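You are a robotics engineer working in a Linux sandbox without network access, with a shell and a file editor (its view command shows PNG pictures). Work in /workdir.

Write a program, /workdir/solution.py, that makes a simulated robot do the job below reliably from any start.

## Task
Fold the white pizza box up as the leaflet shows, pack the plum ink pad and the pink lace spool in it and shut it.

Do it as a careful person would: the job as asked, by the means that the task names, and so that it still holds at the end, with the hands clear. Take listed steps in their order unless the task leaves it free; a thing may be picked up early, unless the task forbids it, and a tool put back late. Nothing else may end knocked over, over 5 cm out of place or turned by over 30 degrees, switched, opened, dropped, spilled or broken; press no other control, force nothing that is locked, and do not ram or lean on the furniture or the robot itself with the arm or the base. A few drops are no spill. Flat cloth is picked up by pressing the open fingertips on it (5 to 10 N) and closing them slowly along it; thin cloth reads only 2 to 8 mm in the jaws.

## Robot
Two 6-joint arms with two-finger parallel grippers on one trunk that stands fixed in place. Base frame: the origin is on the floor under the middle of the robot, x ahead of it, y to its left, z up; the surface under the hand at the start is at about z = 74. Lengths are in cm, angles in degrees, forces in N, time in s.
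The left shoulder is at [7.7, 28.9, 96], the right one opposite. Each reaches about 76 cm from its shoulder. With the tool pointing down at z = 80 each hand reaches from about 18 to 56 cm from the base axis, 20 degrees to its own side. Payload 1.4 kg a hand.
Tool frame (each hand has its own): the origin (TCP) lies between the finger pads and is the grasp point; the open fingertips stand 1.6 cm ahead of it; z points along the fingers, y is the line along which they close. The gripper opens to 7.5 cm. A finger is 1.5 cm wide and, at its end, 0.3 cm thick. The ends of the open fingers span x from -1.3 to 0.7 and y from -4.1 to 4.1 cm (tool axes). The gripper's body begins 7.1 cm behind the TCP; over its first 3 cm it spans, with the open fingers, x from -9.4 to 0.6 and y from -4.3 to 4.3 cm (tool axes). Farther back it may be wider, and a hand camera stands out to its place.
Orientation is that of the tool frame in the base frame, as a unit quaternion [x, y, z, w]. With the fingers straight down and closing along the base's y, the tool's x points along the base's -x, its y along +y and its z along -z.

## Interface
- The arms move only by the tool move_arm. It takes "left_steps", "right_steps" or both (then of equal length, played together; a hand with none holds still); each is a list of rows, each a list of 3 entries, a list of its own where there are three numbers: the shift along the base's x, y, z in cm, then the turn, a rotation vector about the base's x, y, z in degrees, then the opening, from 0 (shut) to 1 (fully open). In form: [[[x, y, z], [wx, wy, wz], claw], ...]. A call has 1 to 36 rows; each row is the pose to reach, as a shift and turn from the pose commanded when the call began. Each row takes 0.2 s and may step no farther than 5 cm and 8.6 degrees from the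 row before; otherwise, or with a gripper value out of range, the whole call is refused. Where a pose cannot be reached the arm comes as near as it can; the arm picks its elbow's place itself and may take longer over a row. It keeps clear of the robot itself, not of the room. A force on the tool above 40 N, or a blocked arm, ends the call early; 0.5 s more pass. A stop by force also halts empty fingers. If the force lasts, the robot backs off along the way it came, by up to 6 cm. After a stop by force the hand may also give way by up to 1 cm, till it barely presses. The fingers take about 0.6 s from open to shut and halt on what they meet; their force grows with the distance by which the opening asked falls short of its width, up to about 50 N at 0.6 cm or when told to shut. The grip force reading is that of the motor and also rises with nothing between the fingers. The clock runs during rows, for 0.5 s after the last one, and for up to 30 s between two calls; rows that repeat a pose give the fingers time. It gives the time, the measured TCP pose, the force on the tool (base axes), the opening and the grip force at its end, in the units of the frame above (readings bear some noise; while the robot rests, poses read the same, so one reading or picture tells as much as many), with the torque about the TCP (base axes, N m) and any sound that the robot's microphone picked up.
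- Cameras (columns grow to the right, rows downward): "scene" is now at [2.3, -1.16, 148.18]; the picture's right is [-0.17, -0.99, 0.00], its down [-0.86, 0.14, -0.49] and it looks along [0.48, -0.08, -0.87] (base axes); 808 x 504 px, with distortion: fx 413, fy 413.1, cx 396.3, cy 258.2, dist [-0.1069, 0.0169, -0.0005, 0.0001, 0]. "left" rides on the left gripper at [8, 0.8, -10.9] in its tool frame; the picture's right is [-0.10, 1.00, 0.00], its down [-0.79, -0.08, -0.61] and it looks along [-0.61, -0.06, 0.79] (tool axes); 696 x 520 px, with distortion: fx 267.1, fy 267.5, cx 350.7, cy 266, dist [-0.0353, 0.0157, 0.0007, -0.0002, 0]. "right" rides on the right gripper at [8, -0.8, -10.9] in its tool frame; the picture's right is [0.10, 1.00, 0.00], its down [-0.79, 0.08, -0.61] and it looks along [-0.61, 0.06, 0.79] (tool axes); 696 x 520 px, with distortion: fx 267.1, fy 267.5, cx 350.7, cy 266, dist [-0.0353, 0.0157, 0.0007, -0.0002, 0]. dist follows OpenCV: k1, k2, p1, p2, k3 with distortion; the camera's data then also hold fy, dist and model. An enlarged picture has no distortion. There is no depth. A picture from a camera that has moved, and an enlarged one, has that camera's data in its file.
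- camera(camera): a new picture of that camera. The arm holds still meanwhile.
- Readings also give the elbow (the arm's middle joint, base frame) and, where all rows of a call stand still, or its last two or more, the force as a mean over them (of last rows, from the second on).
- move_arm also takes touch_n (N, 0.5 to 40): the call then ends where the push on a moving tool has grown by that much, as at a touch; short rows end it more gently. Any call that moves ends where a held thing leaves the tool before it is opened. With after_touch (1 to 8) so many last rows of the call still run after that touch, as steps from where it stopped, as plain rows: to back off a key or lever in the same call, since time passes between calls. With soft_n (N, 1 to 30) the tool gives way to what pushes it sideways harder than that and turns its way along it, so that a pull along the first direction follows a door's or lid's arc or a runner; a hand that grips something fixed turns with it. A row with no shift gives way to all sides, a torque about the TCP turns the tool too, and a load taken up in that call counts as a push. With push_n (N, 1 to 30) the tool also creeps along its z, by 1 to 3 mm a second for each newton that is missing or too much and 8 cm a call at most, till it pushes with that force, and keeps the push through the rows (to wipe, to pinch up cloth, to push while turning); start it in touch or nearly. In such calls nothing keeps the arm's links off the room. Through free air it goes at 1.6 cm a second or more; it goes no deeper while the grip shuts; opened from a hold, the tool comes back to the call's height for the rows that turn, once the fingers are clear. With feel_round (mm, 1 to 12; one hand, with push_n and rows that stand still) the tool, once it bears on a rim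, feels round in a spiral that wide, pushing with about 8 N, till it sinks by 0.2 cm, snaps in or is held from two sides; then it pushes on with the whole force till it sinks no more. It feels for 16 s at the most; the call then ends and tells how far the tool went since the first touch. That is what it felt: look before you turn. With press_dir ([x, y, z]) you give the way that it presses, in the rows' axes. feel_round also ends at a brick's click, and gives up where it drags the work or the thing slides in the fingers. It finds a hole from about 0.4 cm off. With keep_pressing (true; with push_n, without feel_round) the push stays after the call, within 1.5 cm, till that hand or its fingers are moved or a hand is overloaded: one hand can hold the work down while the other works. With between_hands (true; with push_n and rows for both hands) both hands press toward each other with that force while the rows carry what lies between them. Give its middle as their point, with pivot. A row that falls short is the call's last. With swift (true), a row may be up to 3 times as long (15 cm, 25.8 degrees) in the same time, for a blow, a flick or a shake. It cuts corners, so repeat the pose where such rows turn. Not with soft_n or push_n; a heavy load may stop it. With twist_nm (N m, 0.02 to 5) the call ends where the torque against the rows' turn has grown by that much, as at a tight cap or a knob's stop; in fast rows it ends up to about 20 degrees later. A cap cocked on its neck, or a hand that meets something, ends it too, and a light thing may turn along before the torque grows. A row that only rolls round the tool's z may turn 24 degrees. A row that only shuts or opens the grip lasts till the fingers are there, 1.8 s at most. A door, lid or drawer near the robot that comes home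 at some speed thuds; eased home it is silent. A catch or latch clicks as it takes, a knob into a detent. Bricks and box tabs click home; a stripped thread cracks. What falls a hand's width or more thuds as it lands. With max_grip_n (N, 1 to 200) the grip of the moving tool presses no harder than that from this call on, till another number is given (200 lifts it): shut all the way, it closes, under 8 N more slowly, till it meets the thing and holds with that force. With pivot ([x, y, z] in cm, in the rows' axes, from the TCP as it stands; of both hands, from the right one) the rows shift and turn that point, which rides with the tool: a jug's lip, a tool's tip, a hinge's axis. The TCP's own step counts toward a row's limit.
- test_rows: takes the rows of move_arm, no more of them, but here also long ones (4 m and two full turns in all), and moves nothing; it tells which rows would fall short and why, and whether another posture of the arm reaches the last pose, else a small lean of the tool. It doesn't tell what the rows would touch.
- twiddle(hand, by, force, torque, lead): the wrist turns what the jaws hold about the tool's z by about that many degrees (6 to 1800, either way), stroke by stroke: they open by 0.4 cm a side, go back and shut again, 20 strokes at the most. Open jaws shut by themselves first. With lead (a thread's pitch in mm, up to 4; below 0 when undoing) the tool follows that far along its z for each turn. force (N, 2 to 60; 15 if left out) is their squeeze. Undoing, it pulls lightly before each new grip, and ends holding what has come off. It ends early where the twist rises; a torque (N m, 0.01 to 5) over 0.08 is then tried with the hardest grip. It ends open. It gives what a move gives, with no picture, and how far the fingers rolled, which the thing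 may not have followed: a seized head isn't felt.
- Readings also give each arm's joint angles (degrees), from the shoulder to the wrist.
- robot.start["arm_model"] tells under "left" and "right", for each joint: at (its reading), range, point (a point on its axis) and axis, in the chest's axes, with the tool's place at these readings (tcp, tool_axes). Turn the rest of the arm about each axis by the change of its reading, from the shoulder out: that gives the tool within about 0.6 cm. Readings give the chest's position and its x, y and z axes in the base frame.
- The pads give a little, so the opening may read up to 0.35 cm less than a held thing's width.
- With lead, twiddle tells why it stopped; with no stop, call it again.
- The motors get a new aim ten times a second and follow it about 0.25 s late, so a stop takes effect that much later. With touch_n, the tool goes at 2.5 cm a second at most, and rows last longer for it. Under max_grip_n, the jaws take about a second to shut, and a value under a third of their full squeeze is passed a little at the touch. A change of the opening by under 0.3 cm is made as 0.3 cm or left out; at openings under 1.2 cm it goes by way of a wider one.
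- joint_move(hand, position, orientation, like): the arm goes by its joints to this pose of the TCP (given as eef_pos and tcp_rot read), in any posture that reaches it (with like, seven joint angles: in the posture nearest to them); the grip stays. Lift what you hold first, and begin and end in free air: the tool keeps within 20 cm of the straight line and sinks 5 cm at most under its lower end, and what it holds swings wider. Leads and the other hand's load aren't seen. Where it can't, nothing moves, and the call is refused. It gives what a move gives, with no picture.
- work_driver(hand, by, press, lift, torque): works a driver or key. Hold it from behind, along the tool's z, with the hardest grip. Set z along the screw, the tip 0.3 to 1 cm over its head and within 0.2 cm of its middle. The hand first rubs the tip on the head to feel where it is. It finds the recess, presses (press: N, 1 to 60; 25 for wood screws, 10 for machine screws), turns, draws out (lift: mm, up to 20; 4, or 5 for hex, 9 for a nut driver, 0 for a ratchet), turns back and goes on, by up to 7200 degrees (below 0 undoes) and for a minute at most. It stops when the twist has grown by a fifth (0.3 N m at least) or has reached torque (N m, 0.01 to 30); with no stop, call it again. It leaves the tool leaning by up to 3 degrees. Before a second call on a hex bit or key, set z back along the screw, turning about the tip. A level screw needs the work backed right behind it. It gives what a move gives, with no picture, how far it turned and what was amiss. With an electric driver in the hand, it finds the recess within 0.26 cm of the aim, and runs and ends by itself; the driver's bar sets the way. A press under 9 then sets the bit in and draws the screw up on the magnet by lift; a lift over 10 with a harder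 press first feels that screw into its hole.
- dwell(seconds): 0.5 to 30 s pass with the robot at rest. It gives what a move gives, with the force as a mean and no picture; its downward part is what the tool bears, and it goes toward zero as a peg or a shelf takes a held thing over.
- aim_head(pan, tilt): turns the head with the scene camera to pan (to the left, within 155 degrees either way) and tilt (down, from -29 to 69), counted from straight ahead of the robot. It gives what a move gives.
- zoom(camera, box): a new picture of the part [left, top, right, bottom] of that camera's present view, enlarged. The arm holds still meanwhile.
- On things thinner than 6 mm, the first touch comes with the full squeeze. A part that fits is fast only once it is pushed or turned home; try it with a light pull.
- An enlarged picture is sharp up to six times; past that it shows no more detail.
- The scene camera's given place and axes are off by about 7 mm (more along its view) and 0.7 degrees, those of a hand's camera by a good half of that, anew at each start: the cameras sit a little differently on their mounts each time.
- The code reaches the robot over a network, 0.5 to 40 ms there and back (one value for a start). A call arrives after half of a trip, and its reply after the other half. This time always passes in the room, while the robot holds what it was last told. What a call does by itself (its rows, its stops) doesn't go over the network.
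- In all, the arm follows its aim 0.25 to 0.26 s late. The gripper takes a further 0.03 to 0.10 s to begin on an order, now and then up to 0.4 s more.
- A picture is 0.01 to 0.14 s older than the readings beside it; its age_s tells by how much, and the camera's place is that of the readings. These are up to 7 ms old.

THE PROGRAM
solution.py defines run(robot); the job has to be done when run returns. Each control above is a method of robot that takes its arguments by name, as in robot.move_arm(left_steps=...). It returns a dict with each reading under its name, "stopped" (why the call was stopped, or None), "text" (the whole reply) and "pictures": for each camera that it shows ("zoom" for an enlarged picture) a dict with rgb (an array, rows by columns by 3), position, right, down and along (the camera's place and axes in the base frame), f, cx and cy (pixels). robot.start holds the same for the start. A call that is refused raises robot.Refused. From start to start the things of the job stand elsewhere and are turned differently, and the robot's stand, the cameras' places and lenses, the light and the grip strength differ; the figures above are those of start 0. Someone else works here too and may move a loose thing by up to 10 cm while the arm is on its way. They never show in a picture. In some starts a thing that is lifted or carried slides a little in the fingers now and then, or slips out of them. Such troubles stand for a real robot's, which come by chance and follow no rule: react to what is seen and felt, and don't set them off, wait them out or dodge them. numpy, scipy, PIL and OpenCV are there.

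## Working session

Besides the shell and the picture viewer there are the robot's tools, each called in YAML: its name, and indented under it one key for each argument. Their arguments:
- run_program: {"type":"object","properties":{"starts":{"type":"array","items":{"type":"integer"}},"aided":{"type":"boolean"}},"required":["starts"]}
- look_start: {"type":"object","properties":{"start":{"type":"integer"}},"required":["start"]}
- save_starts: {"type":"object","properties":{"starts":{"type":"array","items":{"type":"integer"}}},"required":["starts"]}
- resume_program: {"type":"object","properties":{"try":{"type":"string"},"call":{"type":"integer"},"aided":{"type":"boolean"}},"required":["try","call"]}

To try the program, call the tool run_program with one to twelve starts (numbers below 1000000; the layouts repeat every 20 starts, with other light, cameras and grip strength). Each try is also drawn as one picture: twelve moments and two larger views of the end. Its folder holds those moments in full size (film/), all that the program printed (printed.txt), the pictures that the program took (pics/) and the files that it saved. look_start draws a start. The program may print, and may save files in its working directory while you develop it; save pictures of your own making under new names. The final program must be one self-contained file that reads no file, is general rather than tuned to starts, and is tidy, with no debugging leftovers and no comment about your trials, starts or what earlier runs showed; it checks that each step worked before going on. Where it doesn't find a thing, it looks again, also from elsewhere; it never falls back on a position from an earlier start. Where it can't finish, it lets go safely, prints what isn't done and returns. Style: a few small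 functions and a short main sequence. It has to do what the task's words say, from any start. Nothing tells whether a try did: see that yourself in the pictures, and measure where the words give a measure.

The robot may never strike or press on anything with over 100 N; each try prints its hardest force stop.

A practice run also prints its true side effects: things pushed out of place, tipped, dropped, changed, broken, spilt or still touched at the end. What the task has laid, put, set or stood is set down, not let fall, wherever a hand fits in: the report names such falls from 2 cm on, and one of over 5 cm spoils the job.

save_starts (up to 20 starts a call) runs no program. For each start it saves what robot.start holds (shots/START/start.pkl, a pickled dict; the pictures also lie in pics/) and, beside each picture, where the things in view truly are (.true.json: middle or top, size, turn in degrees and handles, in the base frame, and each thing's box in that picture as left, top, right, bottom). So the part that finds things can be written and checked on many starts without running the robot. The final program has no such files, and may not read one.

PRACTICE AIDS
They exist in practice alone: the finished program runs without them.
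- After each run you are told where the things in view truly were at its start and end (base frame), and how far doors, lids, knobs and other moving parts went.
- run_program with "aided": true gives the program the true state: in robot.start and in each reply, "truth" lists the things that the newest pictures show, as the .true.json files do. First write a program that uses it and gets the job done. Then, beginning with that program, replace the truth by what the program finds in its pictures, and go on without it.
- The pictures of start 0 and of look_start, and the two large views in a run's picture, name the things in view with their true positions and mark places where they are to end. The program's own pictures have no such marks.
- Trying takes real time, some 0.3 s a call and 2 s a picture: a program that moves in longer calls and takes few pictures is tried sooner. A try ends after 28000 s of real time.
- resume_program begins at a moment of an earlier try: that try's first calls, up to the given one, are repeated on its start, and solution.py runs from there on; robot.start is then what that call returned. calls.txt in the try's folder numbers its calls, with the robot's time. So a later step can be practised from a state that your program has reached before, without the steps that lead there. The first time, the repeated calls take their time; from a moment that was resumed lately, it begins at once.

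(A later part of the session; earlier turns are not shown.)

run_program:
  starts: [17]
  aided: true

```text
start 17: the program ran to its end; ended at 5 s after 11 calls; force stops 0; side effects: none; picture: runs/002_start17/film.png
truly, at the start (base frame, cm): white pizza box middle [36.2, 5.1, 74.1], turned 178.0 degrees; plum ink pad middle [47.3, 34.3, 74.8], turned -69.0 degrees; white pizza box inside top [36.2, 4.9, 74.3], turned 178.0 degrees; pink lace spool middle [47.8, -30.7, 74.9], turned -83.0 degrees; white pizza box wall top middle [36.7, 18.2, 74.1], turned to -0.0 degrees (shut 90.0, open 0.0); white pizza box front wall middle [36.6, 15.4, 74.1], turned to -0.0 degrees (shut 90.0, open 0.0); white pizza box inner wall middle [36.8, 20.9, 74.1], turned to 0.0 degrees (shut 90.0, open 0.0); white pizza box lid middle [35.5, -15.0, 74.1], turned to 0.0 degrees (shut 90.0, open 0.0); white pizza box back wall middle [35.8, -5.2, 74.1], turned to -0.0 degrees (shut 90.0, open 0.0); white pizza box right lid wing middle [25.4, -14.9, 74.1], turned to 0.0 degrees (shut 90.0, open 0.0); white pizza box right back ear middle [24.8, -4.8, 74.1], turned to 0.0 degrees (shut 90.0, open 0.0); white pizza box right front ear middle [25.5, 16.0, 74.1], turned to -0.0 degrees (shut 90.0, open 0.0); white pizza box left front ear middle [47.6, 15.2, 74.1], turned to -0.0 degrees (shut 90.0, open 0.0); white pizza box lid flap middle [35.1, -24.3, 74.1], turned to 0.0 degrees (shut 90.0, open 0.0); white pizza box left lid wing middle [45.5, -15.7, 74.1], turned to 0.0 degrees (shut 90.0, open 0.0); white pizza box left back ear middle [46.9, -5.6, 74.1], turned to 0.0 degrees (shut 90.0, open 0.0)
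truly, at the end (base frame, cm): white pizza box middle [36.2, 5.1, 74.1], turned 178.0 degrees; plum ink pad middle [47.3, 34.3, 74.8], turned -69.0 degrees; white pizza box inside top [36.2, 4.9, 74.3], turned 178.0 degrees; pink lace spool middle [47.8, -30.7, 74.9], turned -83.0 degrees; white pizza box lid flap middle [35.1, -24.3, 74.1], turned to 0.0 degrees (shut 90.0, open 0.0); white pizza box inner wall middle [36.8, 20.9, 74.1], turned to 0.0 degrees (shut 90.0, open 0.0); white pizza box right lid wing middle [25.4, -14.9, 74.1], turned to 0.0 degrees (shut 90.0, open 0.0); white pizza box lid middle [35.5, -15.0, 74.1], turned to 0.0 degrees (shut 90.0, open 0.0); pink t-shirt middle [61.5, 55.7, 76.2], its own corners (two of the hem, then the upper outer ends) [[63.8, 50.7, 74.3], [60.9, 56.1, 74.2], [67.7, 59.0, 74.1], [50.0, 51.3, 74.1]], the middle of its top edge [58.0, 60.3, 74.2], 22% lying open; white pizza box wall top middle [36.7, 18.2, 74.1], turned to -0.0 degrees (shut 90.0, open 0.0); white pizza box left lid wing middle [45.5, -15.7, 74.1], turned to 0.0 degrees (shut 90.0, open 0.0); white pizza box front wall middle [36.6, 15.4, 74.1], turned to -0.0 degrees (shut 90.0, open 0.0); white pizza box right front ear middle [25.5, 16.0, 74.1], turned to -0.0 degrees (shut 90.0, open 0.0); white pizza box left front ear middle [47.6, 15.2, 74.1], turned to -0.0 degrees (shut 90.0, open 0.0); white pizza box back wall middle [35.8, -5.2, 74.1], turned to -0.0 degrees (shut 90.0, open 0.0); white pizza box right back ear middle [24.8, -4.8, 74.1], turned to 0.0 degrees (shut 90.0, open 0.0)
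truly, parts that move: white pizza box wall top turns from 90 (shut) to 0 (open) degrees: -0 at the start, -0 to -0 on the way, -0 at the end; white pizza box front wall turns from 90 (shut) to 0 (open) degrees: -0 at the start, -0 to -0 on the way, -0 at the end; white pizza box inner wall turns from 90 (shut) to 0 (open) degrees: 0 at the start, 0 to 0 on the way, 0 at the end; white pizza box lid turns from 90 (shut) to 0 (open) degrees: 0 at the start, 0 to 0 on the way, 0 at the end; white pizza box back wall turns from 90 (shut) to 0 (open) degrees: -0 at the start, -0 to -0 on the way, -0 at the end; white pizza box right lid wing turns from 90 (shut) to 0 (open) degrees: 0 at the start, 0 to 0 on the way, 0 at the end; white pizza box right back ear turns from 90 (shut) to 0 (open) degrees: 0 at the start, 0 to 0 on the way, 0 at the end; white pizza box right front ear turns from 90 (shut) to 0 (open) degrees: -0 at the start, -0 to -0 on the way, -0 at the end
], 'pivot': [36.7, 18.5, 74.1], 'now': 0.0, 'shut_open': [90.0, 0.0]}
{'name': 'white pizza box right lid wing', 'centre': [25.4, -14.9, 74.1], 'handles': [[24.0, -16.0, 74.1]], 'moves': 'turns', 'axis': [0.04, 1.0, 0.0], 'pivot': [27.3, -14.7, 74.1], 'now': 0.0, 'shut_open': [90.0, 0.0]}
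{'name': 'white pizza box lid', 'centre': [35.5, -15.0, 74.1], 'moves': 'turns', 'axis': [-1.0, 0.04, 0.0], 'pivot': [35.7, -7.6, 74.1], 'now': 0.0, 'shut_open': [90.0, 0.0]}
{'name': 'pink t-shirt', 'centre': [61.5, 55.7, 76.2], 'corners': [[49.9, 50.2, 74.5], [63.2, 44.7, 75.5], [71.0, 56.1, 75.7], [58.4, 66.3, 75.0]], 'top_z': 80.5, 'own_corners': [[63.8, 50.7, 74.3], [60.9, 56.1, 74.2], [67.7, 59.0, 74.1], [50.0, 51.3, 74.1]], 'lies_open': 0.22, 'neck': [58.0, 60.3, 74.2]}
{'name': 'white pizza box wall top', 'centre': [36.7, 18.2, 74.1], 'moves': 'turns', 'axis': [1.0, -0.04, 0.0], 'pivot': [36.7, 17.8, 74.1], 'now': -0.0, 'shut_open': [90.0, 0.0]}
{'name': 'white pizza box left lid wing', 'centre': [45.5, -15.7, 74.1], 'handles': [[46.8, -16.8, 74.1]], 'moves': 'turns', 'axis': [-0.04, -1.0, 0.0], 'pivot': [43.6, -15.3, 74.1], 'now': 0.0, 'shut_open': [90.0, 0.0]}
{'name': 'white pizza box front wall', 'centre': [36.6, 15.4, 74.1], 'moves': 'turns', 'axis': [1.0, -0.04, 0.0], 'pivot': [36.5, 13.0, 74.1], 'now': -0.0, 'shut_open': [90.0, 0.0]}
{'name': 'white pizza box right front ear', 'centre': [25.5, 16.0, 74.1], 'handles': [[26.0, 18.3, 74.1]], 'moves': 'turns', 'axis': [1.0, -0.04, 0.0], 'pivot': [25.4, 13.1, 74.1], 'now': -0.0, 'shut_open': [90.0, 0.0]}
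{'name': 'white pizza box left front ear', 'centre': [47.6, 15.2, 74.1], 'handles': [[46.7, 17.5, 74.1]], 'moves': 'turns', 'axis': [1.0, -0.04, 0.0], 'pivot': [47.6, 12.3, 74.1], 'now': -0.0, 'shut_open': [90.0, 0.0]}
{'name': 'white pizza box back wall', 'centre': [35.8, -5.2, 74.1], 'moves': 'turns', 'axis': [-1.0, 0.04, 0.0], 'pivot': [35.9, -2.8, 74.1], 'now': -0.0, 'shut_open': [90.0, 0.0]}
{'name': 'white pizza box right back ear', 'centre': [24.8, -4.8, 74.1], 'handles': [[25.1, -6.8, 74.1]], 'moves': 'turns', 'axis': [-1.0, 0.04, 0.0], 'pivot': [24.8, -2.1, 74.1], 'now': 0.0, 'shut_open': [90.0, 0.0]}
2.78 times; it has an f, cx and cy of its own
{'position': array([4.1100e+00, 1.0000e-02, 1.5033e+02]), 'right': array([ 0.0011, -1.    ,  0.    ]), 'down': array([-0.7069, -0.0008, -0.7073]), 'along': array([ 0.7073,  0.0008, -0.7069]), 'f': 1265.4, 'cx': 393.3, 'cy': 361.3, 'age_s': 0.018} (507, 808, 3)
```

```bash
cd /workdir; ls -R runs/002_start17; head -c 3000 runs/002_start17/printed.txt; cat runs/002_start17/calls.txt
```

```text
runs/002_start17:
calls.txt
film
film.png
pics
printed.txt
solution.py

runs/002_start17/film:
00_0s.png
01_0s.png
02_3s.png
03_3s.png
04_3s.png
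05_3s.png
06_5s.png
07_5s.png
08_5s.png
09_5s.png
10_5s.png
11_5s.png

runs/002_start17/pics:
000_left.json
000_left.png
000_right.json
000_right.png
000_scene.json
000_scene.png
003_scene.json
003_scene.png
004_zoom.json
004_zoom.png
005_zoom.json
005_zoom.png
006_zoom.json
006_zoom.png
007_zoom.json
007_zoom.png
008_zoom.json
008_zoom.png
010_scene.json
010_scene.png
011_zoom.json
011_zoom.png
t: 2.2
left_eef_pos: [34.04, 47.45, 100.14]
left_tcp_rot: [0.0, 1.0, 0.01, 0.013]
left_wrist_force: [-4.6, -2.7, -2.8]
left_moment: [0.11, -0.13, 0.06]
left_width: 7.5
left_grip_force: 0.0
left_joint angles: [-28.2, 20.2, 0.0, 75.6, 82.4, 90.2, -28.2]
left_elbow: [15.79, 35.21, 120.8]
right_eef_pos: [29.58, -40.9, 100.2]
right_tcp_rot: [-0.001, 1.0, -0.005, 0.003]
right_wrist_force: [-2.1, 1.9, -1.0]
right_moment: [-0.05, 0.01, -0.03]
right_width: 7.5
right_grip_force: 0.1
right_joint angles: [-21.1, 5.8, 0.0, 93.5, 80.2, 90.4, -21.2]
right_elbow: [10.32, -31.7, 122.31]
left joints allow a turn about the tool's z of: [90.0, -150.0]
right joints allow a turn about the tool's z of: [150.0, -100.0]
chest position: [0.01, 0.02, 95.99]
chest axes: [[1.0, 0.0, 0.0], [0.0, 1.0, 0.0], [0.0, 0.0, 1.0]]
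head pan, tilt: [2.3, 63.0]
dict_keys(['stopped', 'text', 't', 'left_eef_pos', 'left_tcp_rot', 'left_wrist_force', 'left_moment', 'left_width', 'left_grip_force', 'left_joint angles', 'left_elbow', 'right_eef_pos', 'right_tcp_rot', 'right_wrist_force', 'right_moment', 'right_width', 'right_grip_force', 'right_joint angles', 'right_elbow', "left joints allow a turn about the tool's z of", "right joints allow a turn about the tool's z of", 'chest position', 'chest axes', 'head pan, tilt', 'truth', 'pictures']) dict_keys([])
t: 3.4
left_eef_pos: [34.05, 47.47, 100.14]
left_tcp_rot: [-0.001, 1.0, 0.01, 0.013]
left_wrist_force: [-3.2, -3.1, -2.2]
left_moment: [0.12, -0.09, 0.04]
left_width: 7.5
left_grip_force: 0.2
left_joint angles: [-28.2, 20.2, 0.0, 75.6, 82.4, 90.2, -28.1]
left_elbow: [15.79, 35.21, 120.8]
right_eef_pos: [29.58, -40.93, 100.2]
right_tcp_rot: [-0.001, 1.0, -0.005, 0.003]
right_wrist_force: [-0.4, 1.4, -1.1]
right_moment: [-0.06, 0.03, -0.02]
right_width: 7.5
right_grip_force: 0.1
right_joint angles: [-21.1, 5.8, 0.0, 93.5, 80.2, 90.4, -21.2]
right_elbow: [10.32, -31.7, 122.31]
chest position: [0.01, 0.02, 95.99]
chest axes: [[1.0, 0.0, 0.0], [0.0, 1.0, 0.0], [0.0, 0.0, 1.0]]
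head pan, tilt: [0.1, 45.0]
dict_keys([])
taken
{'name': 'white pizza box', 'centre': [36.2, 5.1, 74.1], 'size': [17.3, 15.8, 0.3], 'yaw': 178.0, 'tilt': 0, 'foot_top_z': [74.0, 74.3]}
{'name': 'plum ink pad', 'centre': [47.3, 34.3, 74.8], 'size': [7.0, 5.0, 1.7], 'yaw': -69.0, 'tilt': 0, 'foot_top_z': [74.0, 75.7]}
{'name': 'white pizza box inside', 'top': [36.2, 4.9, 74.3], 'size': [14.6, 12.1], 'yaw': 178.0}
{'name': 'pink lace spool', 'centre': [47.8, -30.7, 74.9], 'size': [5.4, 5.4, 1.8], 'yaw': -83.0, 'tilt': 0, 'foot_top_z': [74.0, 75.8]}
{'name': 'white pizza box lid flap', 'centre': [35.1, -24.3, 74.1], 'handles': [[35.1, -25.6, 74.1]], 'moves': 'turns', 'axis': [-1.0, 0.04, 0.0], 'pivot': [35.2, -22.4, 74.1], 'now': 0.0, 'shut_open': [90.0, 0.0]}
{'name': 'white pizza box inner wall', 'centre': [36.8, 20.9, 74.1], 'handles': [[36.8, 22.4, 74.1]], 'moves': 'turns', 'axis': [1.0, -0.04, 0.0], 'pivot': [36.7, 18.5, 74.1], 'now': 0.0, 'shut_open': [90.0, 0.0]}
{'nam1 2.2 s move_arm
2 3.4 s aim_head
3 3.4 s camera
4 3.4 s zoom
5 3.5 s zoom
6 3.5 s zoom
7 3.5 s zoom
8 3.6 s zoom
9 4.8 s aim_head
10 4.8 s camera
11 4.8 s zoom
```

View /workdir/runs/002_start17/pics/003_scene.png

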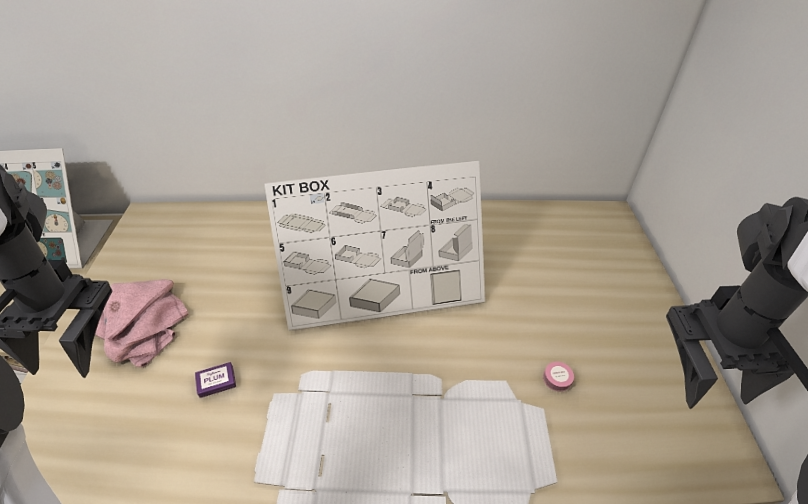

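View /workdir/runs/002_start17/pics/004_zoom.png

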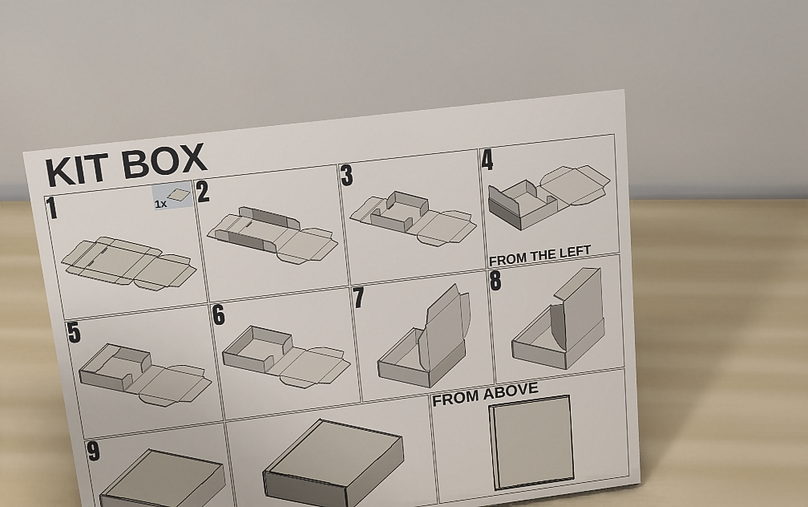

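View /workdir/runs/002_start17/pics/011_zoom.png

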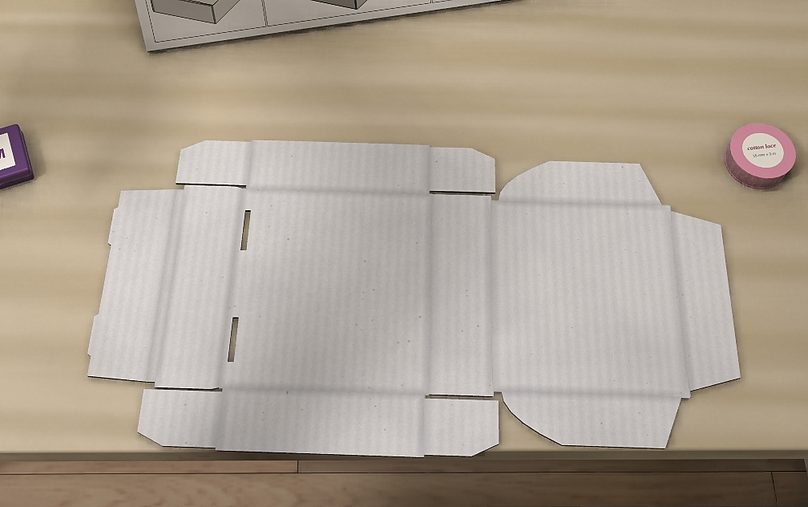

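```bash
cd /workdir; python3 -c "
from PIL import Image
im=Image.new('RGB',(1616,1080))
for i in range(4):
    a=Image.open(f'runs/002_start17/pics/00{5+i}_zoom.png'); print(a.size)
    im.paste(a,((i%2)*808,(i//2)*540))
im.save('/tmp/a.png')
"
```

```text
(808, 507)
(808, 507)
(808, 507)
(808, 507)
```

View /tmp/a.png

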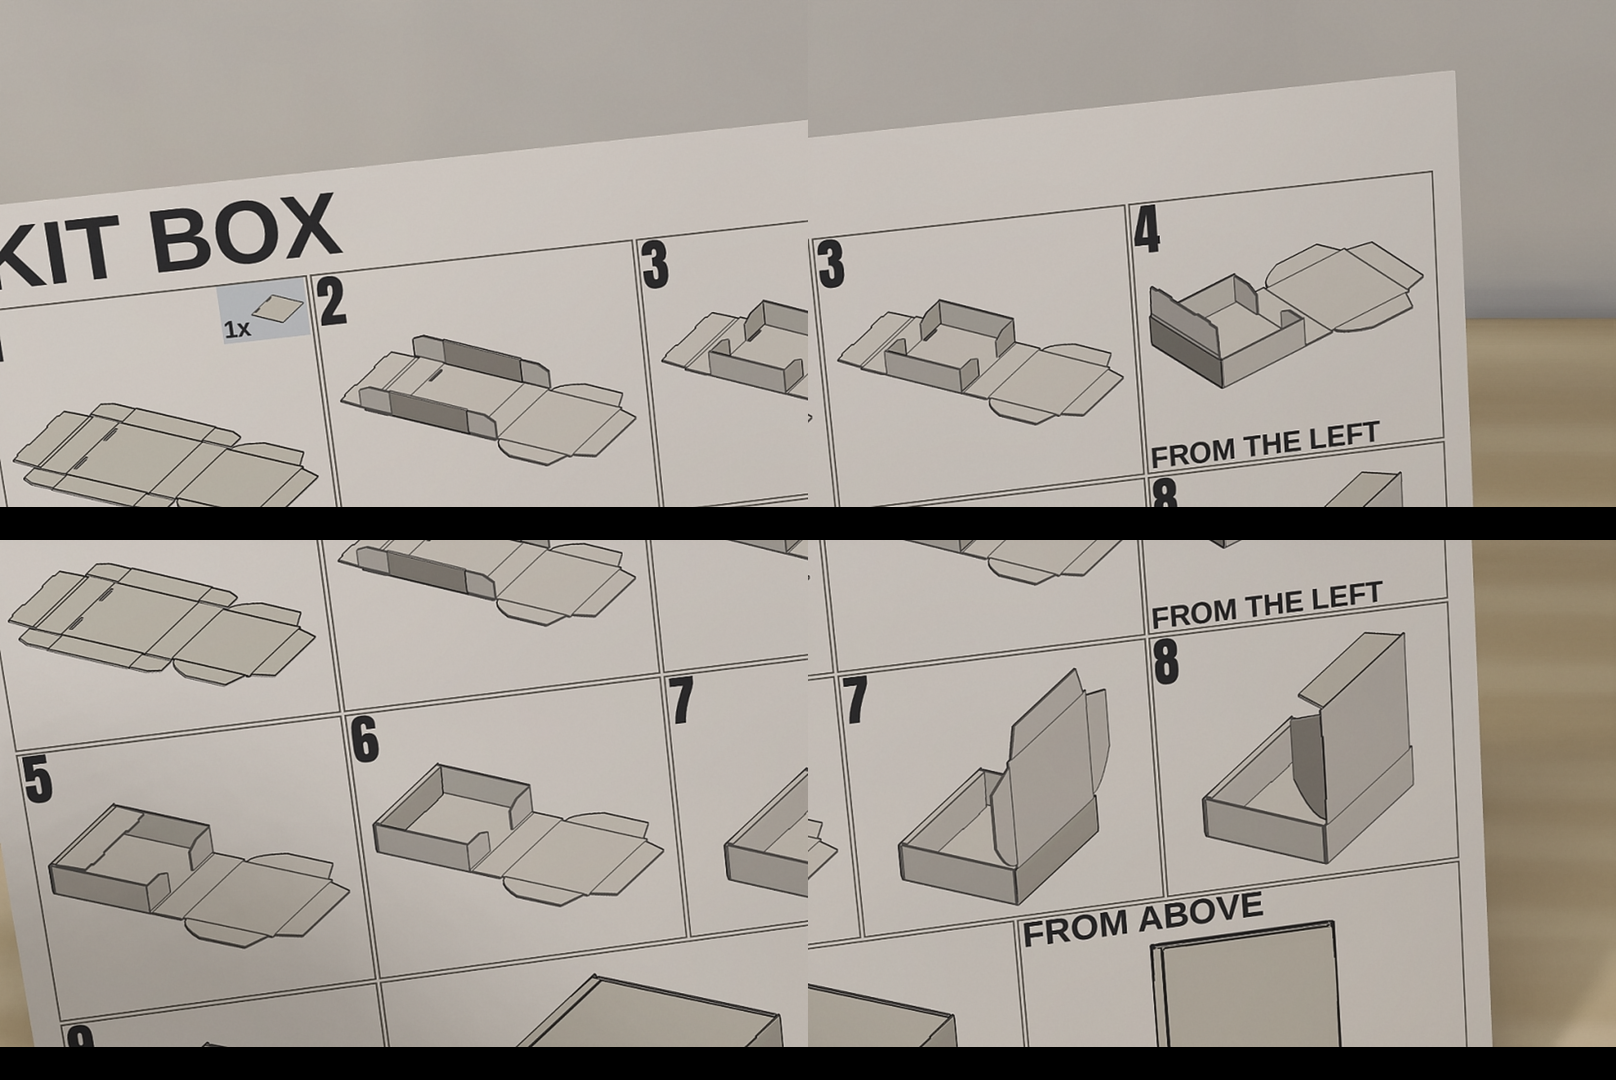

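View /workdir/runs/002_start17/film.png

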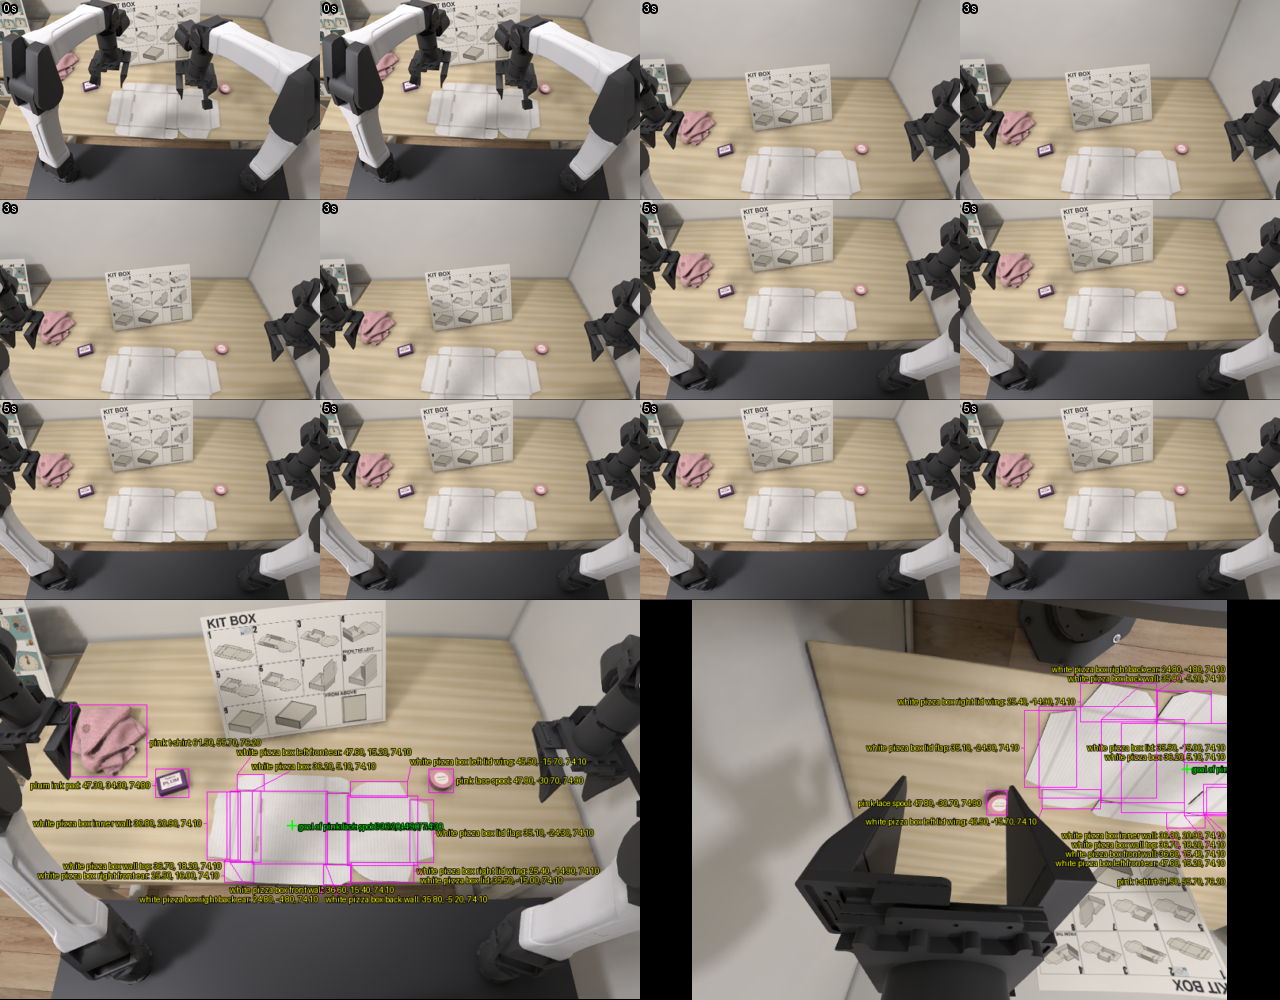

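```bash
cd /workdir; pip list 2>/dev/null | head -30; which gcc g++ cc; cat > /tmp/geo.py <<'EOF'
import json,numpy as np,collections
acc=collections.defaultdict(list)
for s in range(20):
    th={}
    for c in ['scene','left','right']:
        for t in json.load(open(f'shots/{s}/pics/000_{c}.true.json'))['things']:
            th[t['name']]=t
    b=th['white pizza box']; c=np.array(b['centre'][:2])
    P={n.replace('white pizza box ',''):t for n,t in th.items() if 'moves' in t}
    far=[P[k]['centre'] for k in('lid flap','lid') if k in P][0]
    near=[P[k]['centre'] for k in('inner wall','wall top') if k in P][0]
    v=np.array(near[:2])-far[:2]; v/=np.linalg.norm(v); u=np.array([v[1],-v[0]])
    for n,t in P.items():
        for k in('centre','pivot'):
            d=np.array(t[k][:2])-c; acc[n,k].append([d@u,d@v])
        if 'handles' in t:
            d=np.array(t['handles'][0][:2])-c; acc[n,'handle'].append([d@u,d@v])
    f=lambda n:np.round([(np.array(th[n]['centre'][:2])-c)@u,(np.array(th[n]['centre'][:2])-c)@v],1)
    print(s,c,round(np.degrees(np.arctan2(u[1],u[0])),1),'pad',f('plum ink pad'),'spool',f('pink lace spool'))
for k in sorted(acc): print(k,np.round(np.mean(acc[k],0),2),np.round(np.std(acc[k],0),2),len(acc[k]))
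EOF
python3 /tmp/geo.py
python3 -c "
from PIL import Image
im=Image.new('RGB',(1616,1008))
for i in range(16):
    im.paste(Image.open(f'/workdir/shots/{4+i}/pics/000_scene.png').resize((404,252)),((i%4)*404,(i//4)*252))
im.save(f'/tmp/a.png')
"
```

```text
0 [41.7  3.4] 4.3 pad [11.6 24.8] spool [  6.1 -44.3]
1 [31.8 -0.9] 21.9 pad [11.3 26.6] spool [-11.2 -36.9]
2 [ 30.9 -10.5] -24.9 pad [-7.3 27.7] spool [ 17.4 -35.9]
3 [33.2 -2. ] 7.1 pad [ 3.  27.4] spool [ -7.6 -38. ]
4 [42.4 -6.3] 0.1 pad [ 8.2 28.6] spool [ 10.5 -35.1]
5 [45.8  4.9] 15.5 pad [12.5 30.5] spool [-10.3 -38.7]
6 [51.2 12.3] 11.2 pad [11.7 28.5] spool [ -8.9 -42. ]
7 [38.   9.7] 11.1 pad [ 7.7 25.6] spool [ -8.  -38.2]
8 [46.8  3.1] -20.0 pad [-14.3  19.9] spool [  8.9 -37.4]
9 [36.6 -6.5] -4.3 pad [ 2.1 27.6] spool [ 13.4 -36. ]
10 [28.1  0.2] 3.0 pad [ 9.2 25.7] spool [  2. -38.]
11 [42.2 14. ] -10.2 pad [-6.2 26.2] spool [  5.8 -43.2]
12 [43.2  2. ] 8.1 pad [13.3 24.1] spool [  3.3 -38.6]
13 [42.5 -7.5] 16.7 pad [12.1 25.9] spool [ -5.5 -42.4]
14 [27.3  3.4] 18.0 pad [14.2 28.9] spool [ -4.2 -39.7]
15 [26.8  3.4] 19.0 pad [16.7 30.7] spool [ -2.2 -40. ]
16 [27.5  3.5] -11.2 pad [ 3.3 28.4] spool [ 16.1 -40.3]
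17 [36.2  5.1] -2.2 pad [10.  29.6] spool [ 12.9 -35.3]
18 [35.9  5.8] -22.6 pad [-5.7 26.2] spool [ 17.8 -40. ]
19 [ 35.8 -14.7] -15.9 pad [-0.5 34.6] spool [ 18.6 -30.2]
('back wall', 'centre') [  0.02 -10.33] [0.03 0.04] 19
('back wall', 'pivot') [ 0.  -7.9] [0.02 0.04] 19
('front wall', 'centre') [ 0.   10.32] [0.04 0.05] 18
('front wall', 'pivot') [0.02 7.92] [0.03 0.04] 18
('inner wall', 'centre') [1.000e-02 1.576e+01] [0.03 0.03] 20
('inner wall', 'handle') [1.000e-02 1.732e+01] [0.04 0.03] 20
('inner wall', 'pivot') [1.000e-02 1.341e+01] [0.04 0.04] 20
('left back ear', 'centre') [ 11.06 -10.27] [0.04 0.05] 10
('left back ear', 'handle') [ 10.08 -12.32] [0.02 0.05] 10
('left back ear', 'pivot') [11.13 -7.57] [0.03 0.04] 10
('left front ear', 'centre') [11.06 10.5 ] [0.05 0.05] 15
('left front ear', 'handle') [10.08 12.77] [0.04 0.03] 15
('left front ear', 'pivot') [11.12  7.58] [0.03 0.04] 15
('left lid wing', 'centre') [ 10.03 -20.43] [0.04 0.04] 11
('left lid wing', 'handle') [ 11.4  -21.53] [0.04 0.04] 11
('left lid wing', 'pivot') [  8.2  -20.15] [0.05 0.04] 11
('left side', 'centre') [1.109e+01 1.000e-02] [0.04 0.04] 14
('left side', 'pivot') [8.64 0.02] [0.03 0.04] 14
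('lid', 'centre') [ 1.000e-02 -2.012e+01] [0.03 0.04] 20
('lid', 'pivot') [ -0.   -12.69] [0.04 0.04] 20
('lid flap', 'centre') [  0.   -29.47] [0.03 0.04] 17
('lid flap', 'handle') [ -0.   -30.71] [0.04 0.04] 17
('lid flap', 'pivot') [  0.  -27.5] [0.04 0.04] 17
('right back ear', 'centre') [-11.04 -10.27] [0.04 0.04] 18
('right back ear', 'handle') [-10.63 -12.31] [0.04 0.03] 18
('right back ear', 'pivot') [-11.12  -7.56] [0.04 0.04] 18
('right front ear', 'centre') [-11.04  10.5 ] [0.05 0.05] 18
('right front ear', 'handle') [-10.63  12.78] [0.04 0.05] 18
('right front ear', 'pivot') [-11.11   7.57] [0.03 0.04] 18
('right lid wing', 'centre') [-10.03 -20.43] [0.04 0.05] 18
('right lid wing', 'handle') [-11.4  -21.54] [0.04 0.04] 18
('right lid wing', 'pivot') [ -8.19 -20.13] [0.03 0.03] 18
('right side', 'centre') [-1.106e+01  1.000e-02] [0.04 0.05] 16
('right side', 'pivot') [-8.65 -0.  ] [0.04 0.04] 16
('wall top', 'centre') [1.000e-02 1.307e+01] [0.04 0.05] 19
('wall top', 'pivot') [1.000e-02 1.271e+01] [0.04 0.04] 19which: no gcc in (/usr/local/sbin:/usr/local/bin:/usr/sbin:/usr/bin:/sbin:/bin)
which: no g++ in (/usr/local/sbin:/usr/local/bin:/usr/sbin:/usr/bin:/sbin:/bin)
which: no cc in (/usr/local/sbin:/usr/local/bin:/usr/sbin:/usr/bin:/sbin:/bin)
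```

View /tmp/a.png

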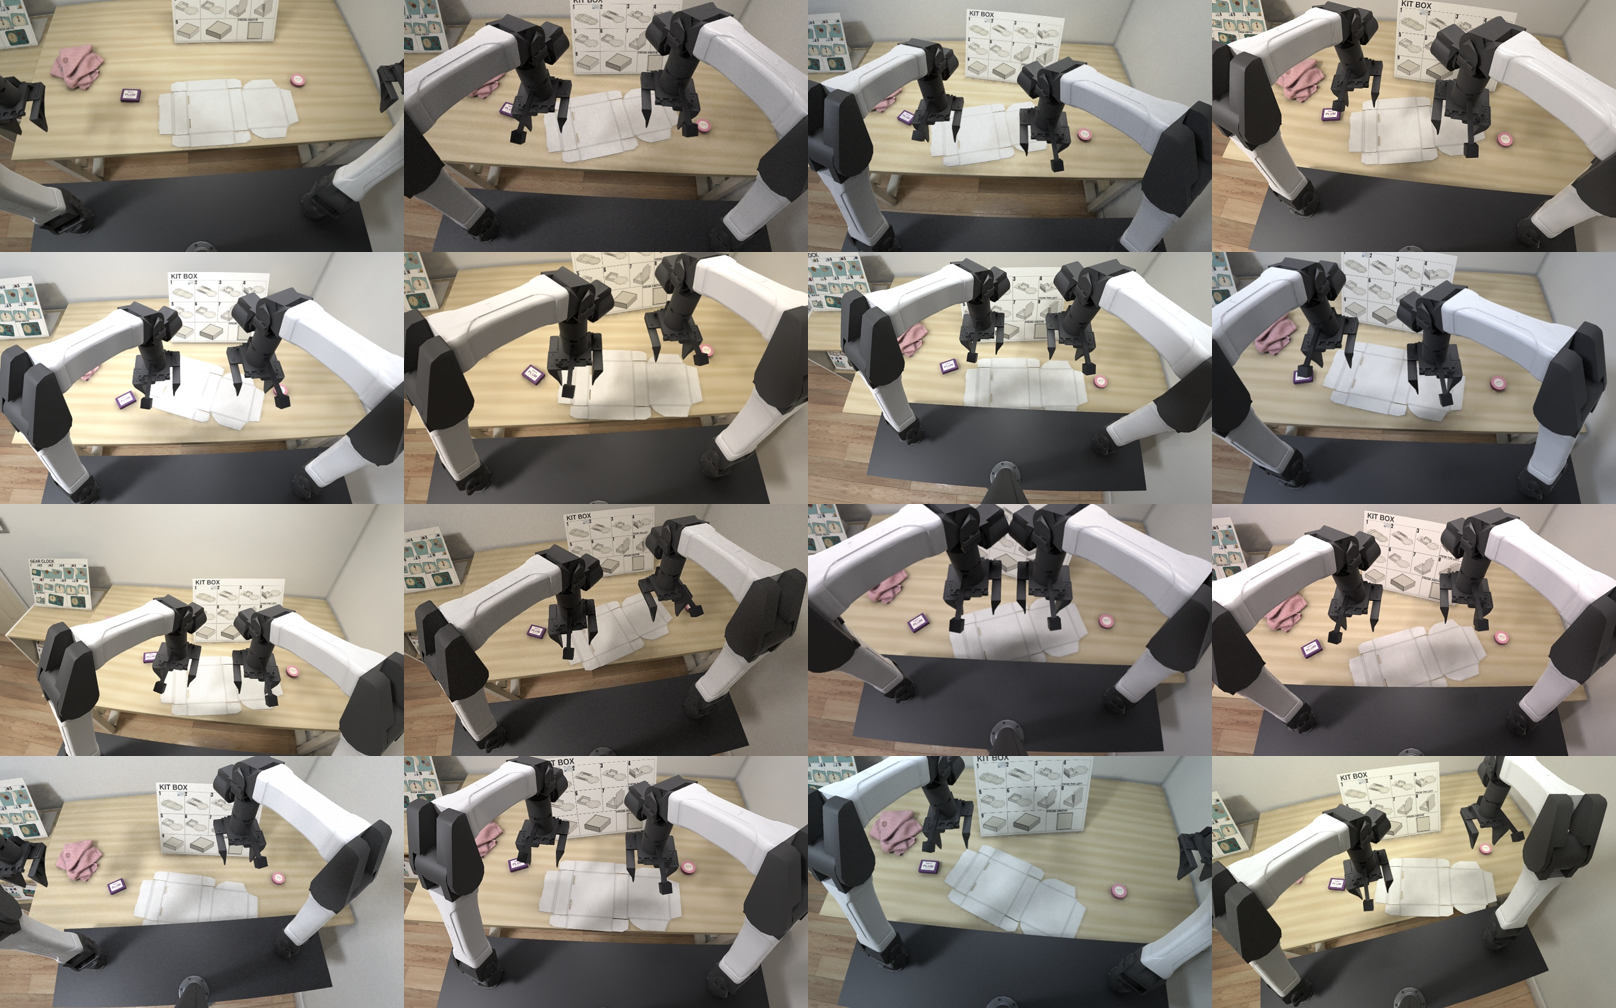

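```bash
mkdir -p /workdir/dev; cd /workdir; cat > /tmp/k.py <<'EOF'
import pickle,numpy as np
from scipy.spatial.transform import Rotation as Rot
np.set_printoptions(precision=3,suppress=True)
for s in (0,4,17):
  st=pickle.load(open(f'shots/{s}/start.pkl','rb'))
  for h in ('left','right'):
    m=st['arm_model'][h]
    at=np.array(m['at']);P=np.array(m['point']);A=np.array(m['axis']);t=np.array(m['tcp']);T=np.array(m['tool_axes']).T
    # bring to q=0 with j5=90
    ref=np.array([0,0,0,90,90,90,0.])
    for i in range(7):
        if i==2: continue
        R=Rot.from_rotvec(A[i]/np.linalg.norm(A[i])*np.radians(ref[i]-at[i])).as_matrix()
        for j in range(i+1,7):
            P[j]=P[i]+R@(P[j]-P[i]);A[j]=R@A[j]
        t=P[i]+R@(t-P[i]);T=R@T
    if s!=4: print(s,h,'\n',np.c_[P,A][[0,1,3,4,5,6]],t,'\n',T)
for s in range(20):
  st=pickle.load(open(f'shots/{s}/start.pkl','rb'))
  print(s,st['left_eef_pos'],st['left_tcp_rot'],st['right_eef_pos'],st['right_tcp_rot'],st['head pan, tilt'],st['left_width'],round(st['pictures']['scene']['f']),round(st['pictures']['left']['f']),st['pictures']['scene']['rgb'].shape[:2],st['pictures']['left']['rgb'].shape[:2])
EOF
python3 /tmp/k.py
```

```text
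0 left 
 [[ 6.    30.    -4.09   0.     0.    -1.   ]
 [ 8.003 29.997 -0.    -0.     1.     0.   ]
 [ 7.993 29.998 26.399 -0.     1.    -0.   ]
 [32.495 30.    32.396 -0.     1.    -0.   ]
 [36.449 30.005 24.998  1.     0.     0.   ]
 [32.506 30.001 21.466 -0.     0.     1.   ]] [28.101 30.006  8.368] 
 [[-1. -0.  0.]
 [-0.  1. -0.]
 [-0. -0. -1.]]
0 right 
 [[  6.    -30.     -4.09    0.      0.      1.   ]
 [  8.    -30.      0.     -0.      1.      0.   ]
 [  7.999 -29.995  26.397  -0.      1.      0.   ]
 [ 32.497 -29.993  32.402  -0.      1.      0.   ]
 [ 36.451 -30.001  25.     -1.     -0.     -0.   ]
 [ 32.499 -30.003  21.472   0.      0.     -1.   ]] [ 28.103 -30.      8.371] 
 [[-1. -0.  0.]
 [-0.  1.  0.]
 [-0.  0. -1.]]
17 left 
 [[ 6.    30.    -4.09   0.     0.    -1.   ]
 [ 8.    29.996  0.     0.     1.     0.   ]
 [ 8.005 29.998 26.397  0.     1.    -0.   ]
 [32.503 29.996 32.402  0.     1.    -0.   ]
 [36.447 29.997 24.994  1.    -0.    -0.   ]
 [32.5   30.004 21.472  0.     0.     1.   ]] [28.095 30.003  8.37 ] 
 [[-1. -0. -0.]
 [-0.  1. -0.]
 [ 0. -0. -1.]]
17 right 
 [[  6.    -30.     -4.09    0.      0.      1.   ]
 [  7.997 -29.994   0.     -0.      1.      0.   ]
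 [  8.002 -29.994  26.406  -0.      1.     -0.   ]
 [ 32.499 -30.001  32.403  -0.      1.     -0.   ]
 [ 36.446 -30.001  24.998  -1.     -0.     -0.   ]
 [ 32.496 -29.999  21.473   0.      0.     -1.   ]] [ 28.102 -29.994   8.368] 
 [[-1. -0.  0.]
 [-0.  1.  0.]
 [-0.  0. -1.]]
0 [31.37, 11.43, 97.79] [0.002, 1.0, -0.004, 0.0] [30.05, -14.54, 101.64] [-0.003, 1.0, 0.005, 0.001] [-9.6, 60.6] 7.49 413 267 (504, 808) (520, 696)
1 [32.55, 7.41, 95.32] [0.003, 1.0, -0.005, 0.001] [35.8, -16.71, 95.28] [-0.003, 1.0, 0.004, 0.002] [1.4, 57.1] 7.51 390 267 (504, 808) (520, 696)
2 [27.35, 1.98, 95.31] [0.003, 1.0, 0.0, 0.004] [30.49, -34.53, 100.06] [-0.003, 1.0, 0.003, 0.003] [-20.7, 66.7] 7.51 483 267 (504, 808) (520, 696)
3 [31.71, 10.88, 95.36] [0.002, 1.0, 0.0, 0.003] [28.72, -17.04, 101.51] [-0.002, 1.0, 0.003, 0.001] [-14.8, 67.0] 7.5 462 267 (504, 808) (520, 696)
4 [28.62, 42.91, 95.28] [-0.003, 1.0, 0.004, -0.002] [28.79, -56.79, 95.32] [0.003, 1.0, -0.004, 0.0] [-3.7, 65.5] 7.49 473 267 (504, 808) (520, 696)
5 [29.52, 15.77, 98.92] [0.002, 1.0, 0.001, 0.002] [30.72, -13.24, 101.3] [-0.003, 1.0, -0.001, 0.002] [2.9, 60.3] 7.49 473 267 (504, 808) (520, 696)
6 [35.16, 18.0, 95.27] [0.003, 1.0, -0.005, 0.002] [31.76, -10.02, 95.33] [-0.002, 1.0, 0.001, -0.003] [1.0, 55.9] 7.49 443 267 (504, 808) (520, 696)
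7 [34.45, 19.24, 95.27] [0.002, 1.0, -0.004, 0.001] [26.15, -7.51, 100.24] [-0.003, 1.0, 0.003, -0.001] [6.8, 63.5] 7.49 444 267 (504, 808) (520, 696)
8 [32.02, 9.95, 95.39] [0.002, 1.0, 0.001, 0.004] [29.2, -16.05, 100.58] [-0.002, 1.0, 0.001, -0.003] [-1.6, 59.1] 7.5 427 267 (504, 808) (520, 696)
9 [27.31, 2.61, 95.39] [0.003, 1.0, -0.002, 0.004] [33.48, -20.98, 95.38] [-0.002, 1.0, 0.004, 0.002] [-3.8, 64.5] 7.5 459 267 (504, 808) (520, 696)
10 [32.13, 9.06, 95.3] [0.002, 1.0, -0.004, 0.0] [29.11, -16.25, 99.57] [-0.003, 1.0, -0.002, -0.003] [3.2, 68.2] 7.5 384 267 (504, 808) (520, 696)
11 [33.02, 21.52, 97.46] [0.002, 1.0, -0.002, -0.001] [27.24, -3.31, 95.29] [-0.001, 1.0, 0.002, 0.004] [2.7, 61.8] 7.5 470 267 (504, 808) (520, 696)
12 [31.76, 10.35, 95.32] [0.003, 1.0, -0.004, 0.001] [31.25, -11.83, 95.32] [-0.002, 1.0, 0.005, 0.001] [6.3, 48.7] 7.5 396 267 (504, 808) (520, 696)
13 [27.3, 2.81, 97.98] [0.002, 1.0, 0.0, 0.004] [31.6, -23.76, 99.65] [-0.001, 1.0, 0.003, 0.003] [-9.1, 61.2] 7.49 400 267 (504, 808) (520, 696)
14 [25.32, 9.89, 100.67] [0.003, 1.0, 0.0, -0.004] [26.46, -7.18, 99.3] [-0.003, 1.0, 0.0, 0.003] [3.0, 69.9] 7.5 426 267 (504, 808) (520, 696)
15 [29.95, 14.78, 97.48] [0.003, 1.0, -0.002, 0.0] [30.89, -12.74, 100.17] [-0.003, 1.0, 0.003, 0.0] [0.4, 62.6] 7.49 423 267 (504, 808) (520, 696)
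16 [26.34, 46.03, 101.12] [-0.002, 1.0, 0.004, -0.001] [29.92, -14.77, 101.76] [-0.003, 1.0, 0.004, 0.001] [-3.0, 65.0] 7.5 383 267 (504, 808) (520, 696)
17 [35.67, 17.27, 95.29] [0.001, 1.0, 0.002, 0.004] [31.71, -10.87, 95.29] [-0.003, 1.0, -0.001, 0.003] [2.3, 63.0] 7.5 456 267 (504, 808) (520, 696)
18 [37.66, 18.46, 95.33] [0.002, 1.0, -0.003, -0.002] [33.55, -51.42, 95.27] [0.003, 1.0, -0.006, 0.001] [5.2, 65.0] 7.51 453 267 (504, 808) (520, 696)
19 [27.31, 2.44, 95.3] [0.003, 1.0, -0.001, 0.003] [33.56, -34.77, 98.64] [-0.003, 1.0, -0.003, 0.002] [-15.1, 64.1] 7.5 395 267 (504, 808) (520, 696)
```

```bash
cd /workdir; cat > dev/kin.py <<'EOF'
import numpy as np
from scipy.spatial.transform import Rotation as Rot
DOWN = np.diag([-1.0, 1.0, -1.0])
SIGN = {"left": 1, "right": -1}
LIMITS = np.array([[-148, 173], [-88, 118], [2, 175], [-88, 88], [2, 178], [-118, 118]], float)
WRIST_TO_TCP = np.array([4.4, 0.0, 16.63])

def rot(axis, deg):
    axis = np.eye(3)["xyz".index(axis)] if isinstance(axis, str) else np.asarray(axis, float)
    return Rot.from_rotvec(axis / np.linalg.norm(axis) * np.radians(deg)).as_matrix()

def unit(v):
    return np.asarray(v, float) / np.linalg.norm(v)

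def frame(z, y):
    z = unit(z); y = unit(np.asarray(y, float) - np.dot(y, z) * z)
    return np.column_stack([np.cross(y, z), y, z])

def links(hand, q):
    s = SIGN[hand]
    Rb = rot("z", -s * q[0])
    sh = np.array([6, 30 * s, 96.0]) + Rb @ [2, 0, 0]
    el = sh + Rb @ rot("y", q[1]) @ [0, 0, 26.4]
    wr = el + Rb @ rot("y", q[1] + q[2] - 90) @ [24.5, 0, 6.0]
    Rp = Rb @ rot("y", q[1] + q[2] + q[3] - 180)
    w = wr + Rp @ [0, 0, -7.4]
    R = Rp @ rot("x", s * (q[4] - 90)) @ rot("z", s * q[5]) @ DOWN
    return sh, el, wr, w, w + R @ WRIST_TO_TCP, R

def ik(hand, p, R):
    s = SIGN[hand]
    w = np.asarray(p, float) - R @ WRIST_TO_TCP - [6, 30 * s, 96]
    psi = np.degrees(np.arctan2(w[1], w[0]))
    pitch, a, b = Rot.from_matrix(rot("z", -psi) @ R @ DOWN).as_euler("YXZ", degrees=True)
    r = np.hypot(w[0], w[1]) - 2 + 7.4 * np.sin(np.radians(pitch))
    z = w[2] + 7.4 * np.cos(np.radians(pitch))
    l1, l2, d = 26.4, np.hypot(24.5, 6), np.hypot(r, z)
    if not abs(l1 - l2) + 1 < d < l1 + l2 - 0.3:
        return None
    q2 = np.degrees(np.arctan2(r, z) - np.arccos((l1**2 + d**2 - l2**2) / (2 * l1 * d)))
    q3 = 180 - np.degrees(np.arccos((l1**2 + l2**2 - d**2) / (2 * l1 * l2))) + np.degrees(np.arctan2(6, 24.5))
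    return np.array([-s * psi, q2, q3, pitch + 180 - q2 - q3, 90 + s * a, s * b])

def margin(hand, p, R):
    q = ik(hand, p, R)
    return -99.0 if q is None else float(np.minimum(q - LIMITS[:, 0], LIMITS[:, 1] - q).min())
EOF
cat > /tmp/k.py <<'EOF'
import sys; sys.path.insert(0,'dev')
from kin import *
import pickle
np.set_printoptions(precision=2,suppress=True)
for s in (0,4):
  st=pickle.load(open(f'shots/{s}/start.pkl','rb'))
  for h in ('left','right'):
    q=np.delete(st[h+'_joint angles'],2); L=links(h,q); print(L[4],st[h+'_eef_pos'],L[1],st[h+'_elbow'],ik(h,st[h+'_eef_pos'],Rot.from_quat(st[h+'_tcp_rot']).as_matrix()),q)
los=unit([.48,0,-.87])
for y in (los,-los,np.cross(los,[0,-1,0]),-np.cross(los,[0,-1,0])):
    R=frame([0,-1,0],y); print(y,ik('left',[30,-3,102],R))
EOF
python3 /tmp/k.py
```

```text
[31.34 11.37 97.84] [31.37, 11.43, 97.79] [ 14.29  24.84 121.23] [14.3, 24.8, 121.2] [31.79 17.14 85.28 77.34 89.61 31.57] [31.9 17.1 85.2 77.4 89.6 31.6]
[ 30.02 -14.52 101.62] [30.05, -14.54, 101.64] [ 12.43 -26.52 121.86] [12.39, -26.51, 121.9] [28.33 11.59 83.47 84.57 89.55 27.99] [28.4 11.6 83.5 84.6 89.6 28.1]
[28.62 42.89 95.26] [28.62, 42.91, 95.28] [ 10.43  32.09 122.24] [10.4, 32.11, 122.2] [-25.3    6.33 104.14  69.54  90.51 -24.96] [-25.3   6.3 104.2  69.5  90.4 -25.1]
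[ 28.81 -56.79  95.33] [28.79, -56.79, 95.32] [ 15.16 -38.97 120.08] [15.2, -39.02, 120.09] [-44.46  24.25  81.16  74.28  90.33 -44.12] [-44.4  24.2  81.2  74.2  90.4 -44.1]
[ 0.48  0.   -0.88] [ 30.44  10.98 137.64 -58.62  30.44  61.11]
[-0.48 -0.    0.88] [  39.09    9.77  155.38  -75.14   39.09 -118.89]
[-0.88 -0.   -0.48] [ 32.07  21.75 144.51 -76.26  32.07 151.11]
[0.88 0.   0.48] [ 36.81  -2.47 147.15 -54.68  36.81 -28.89]
```

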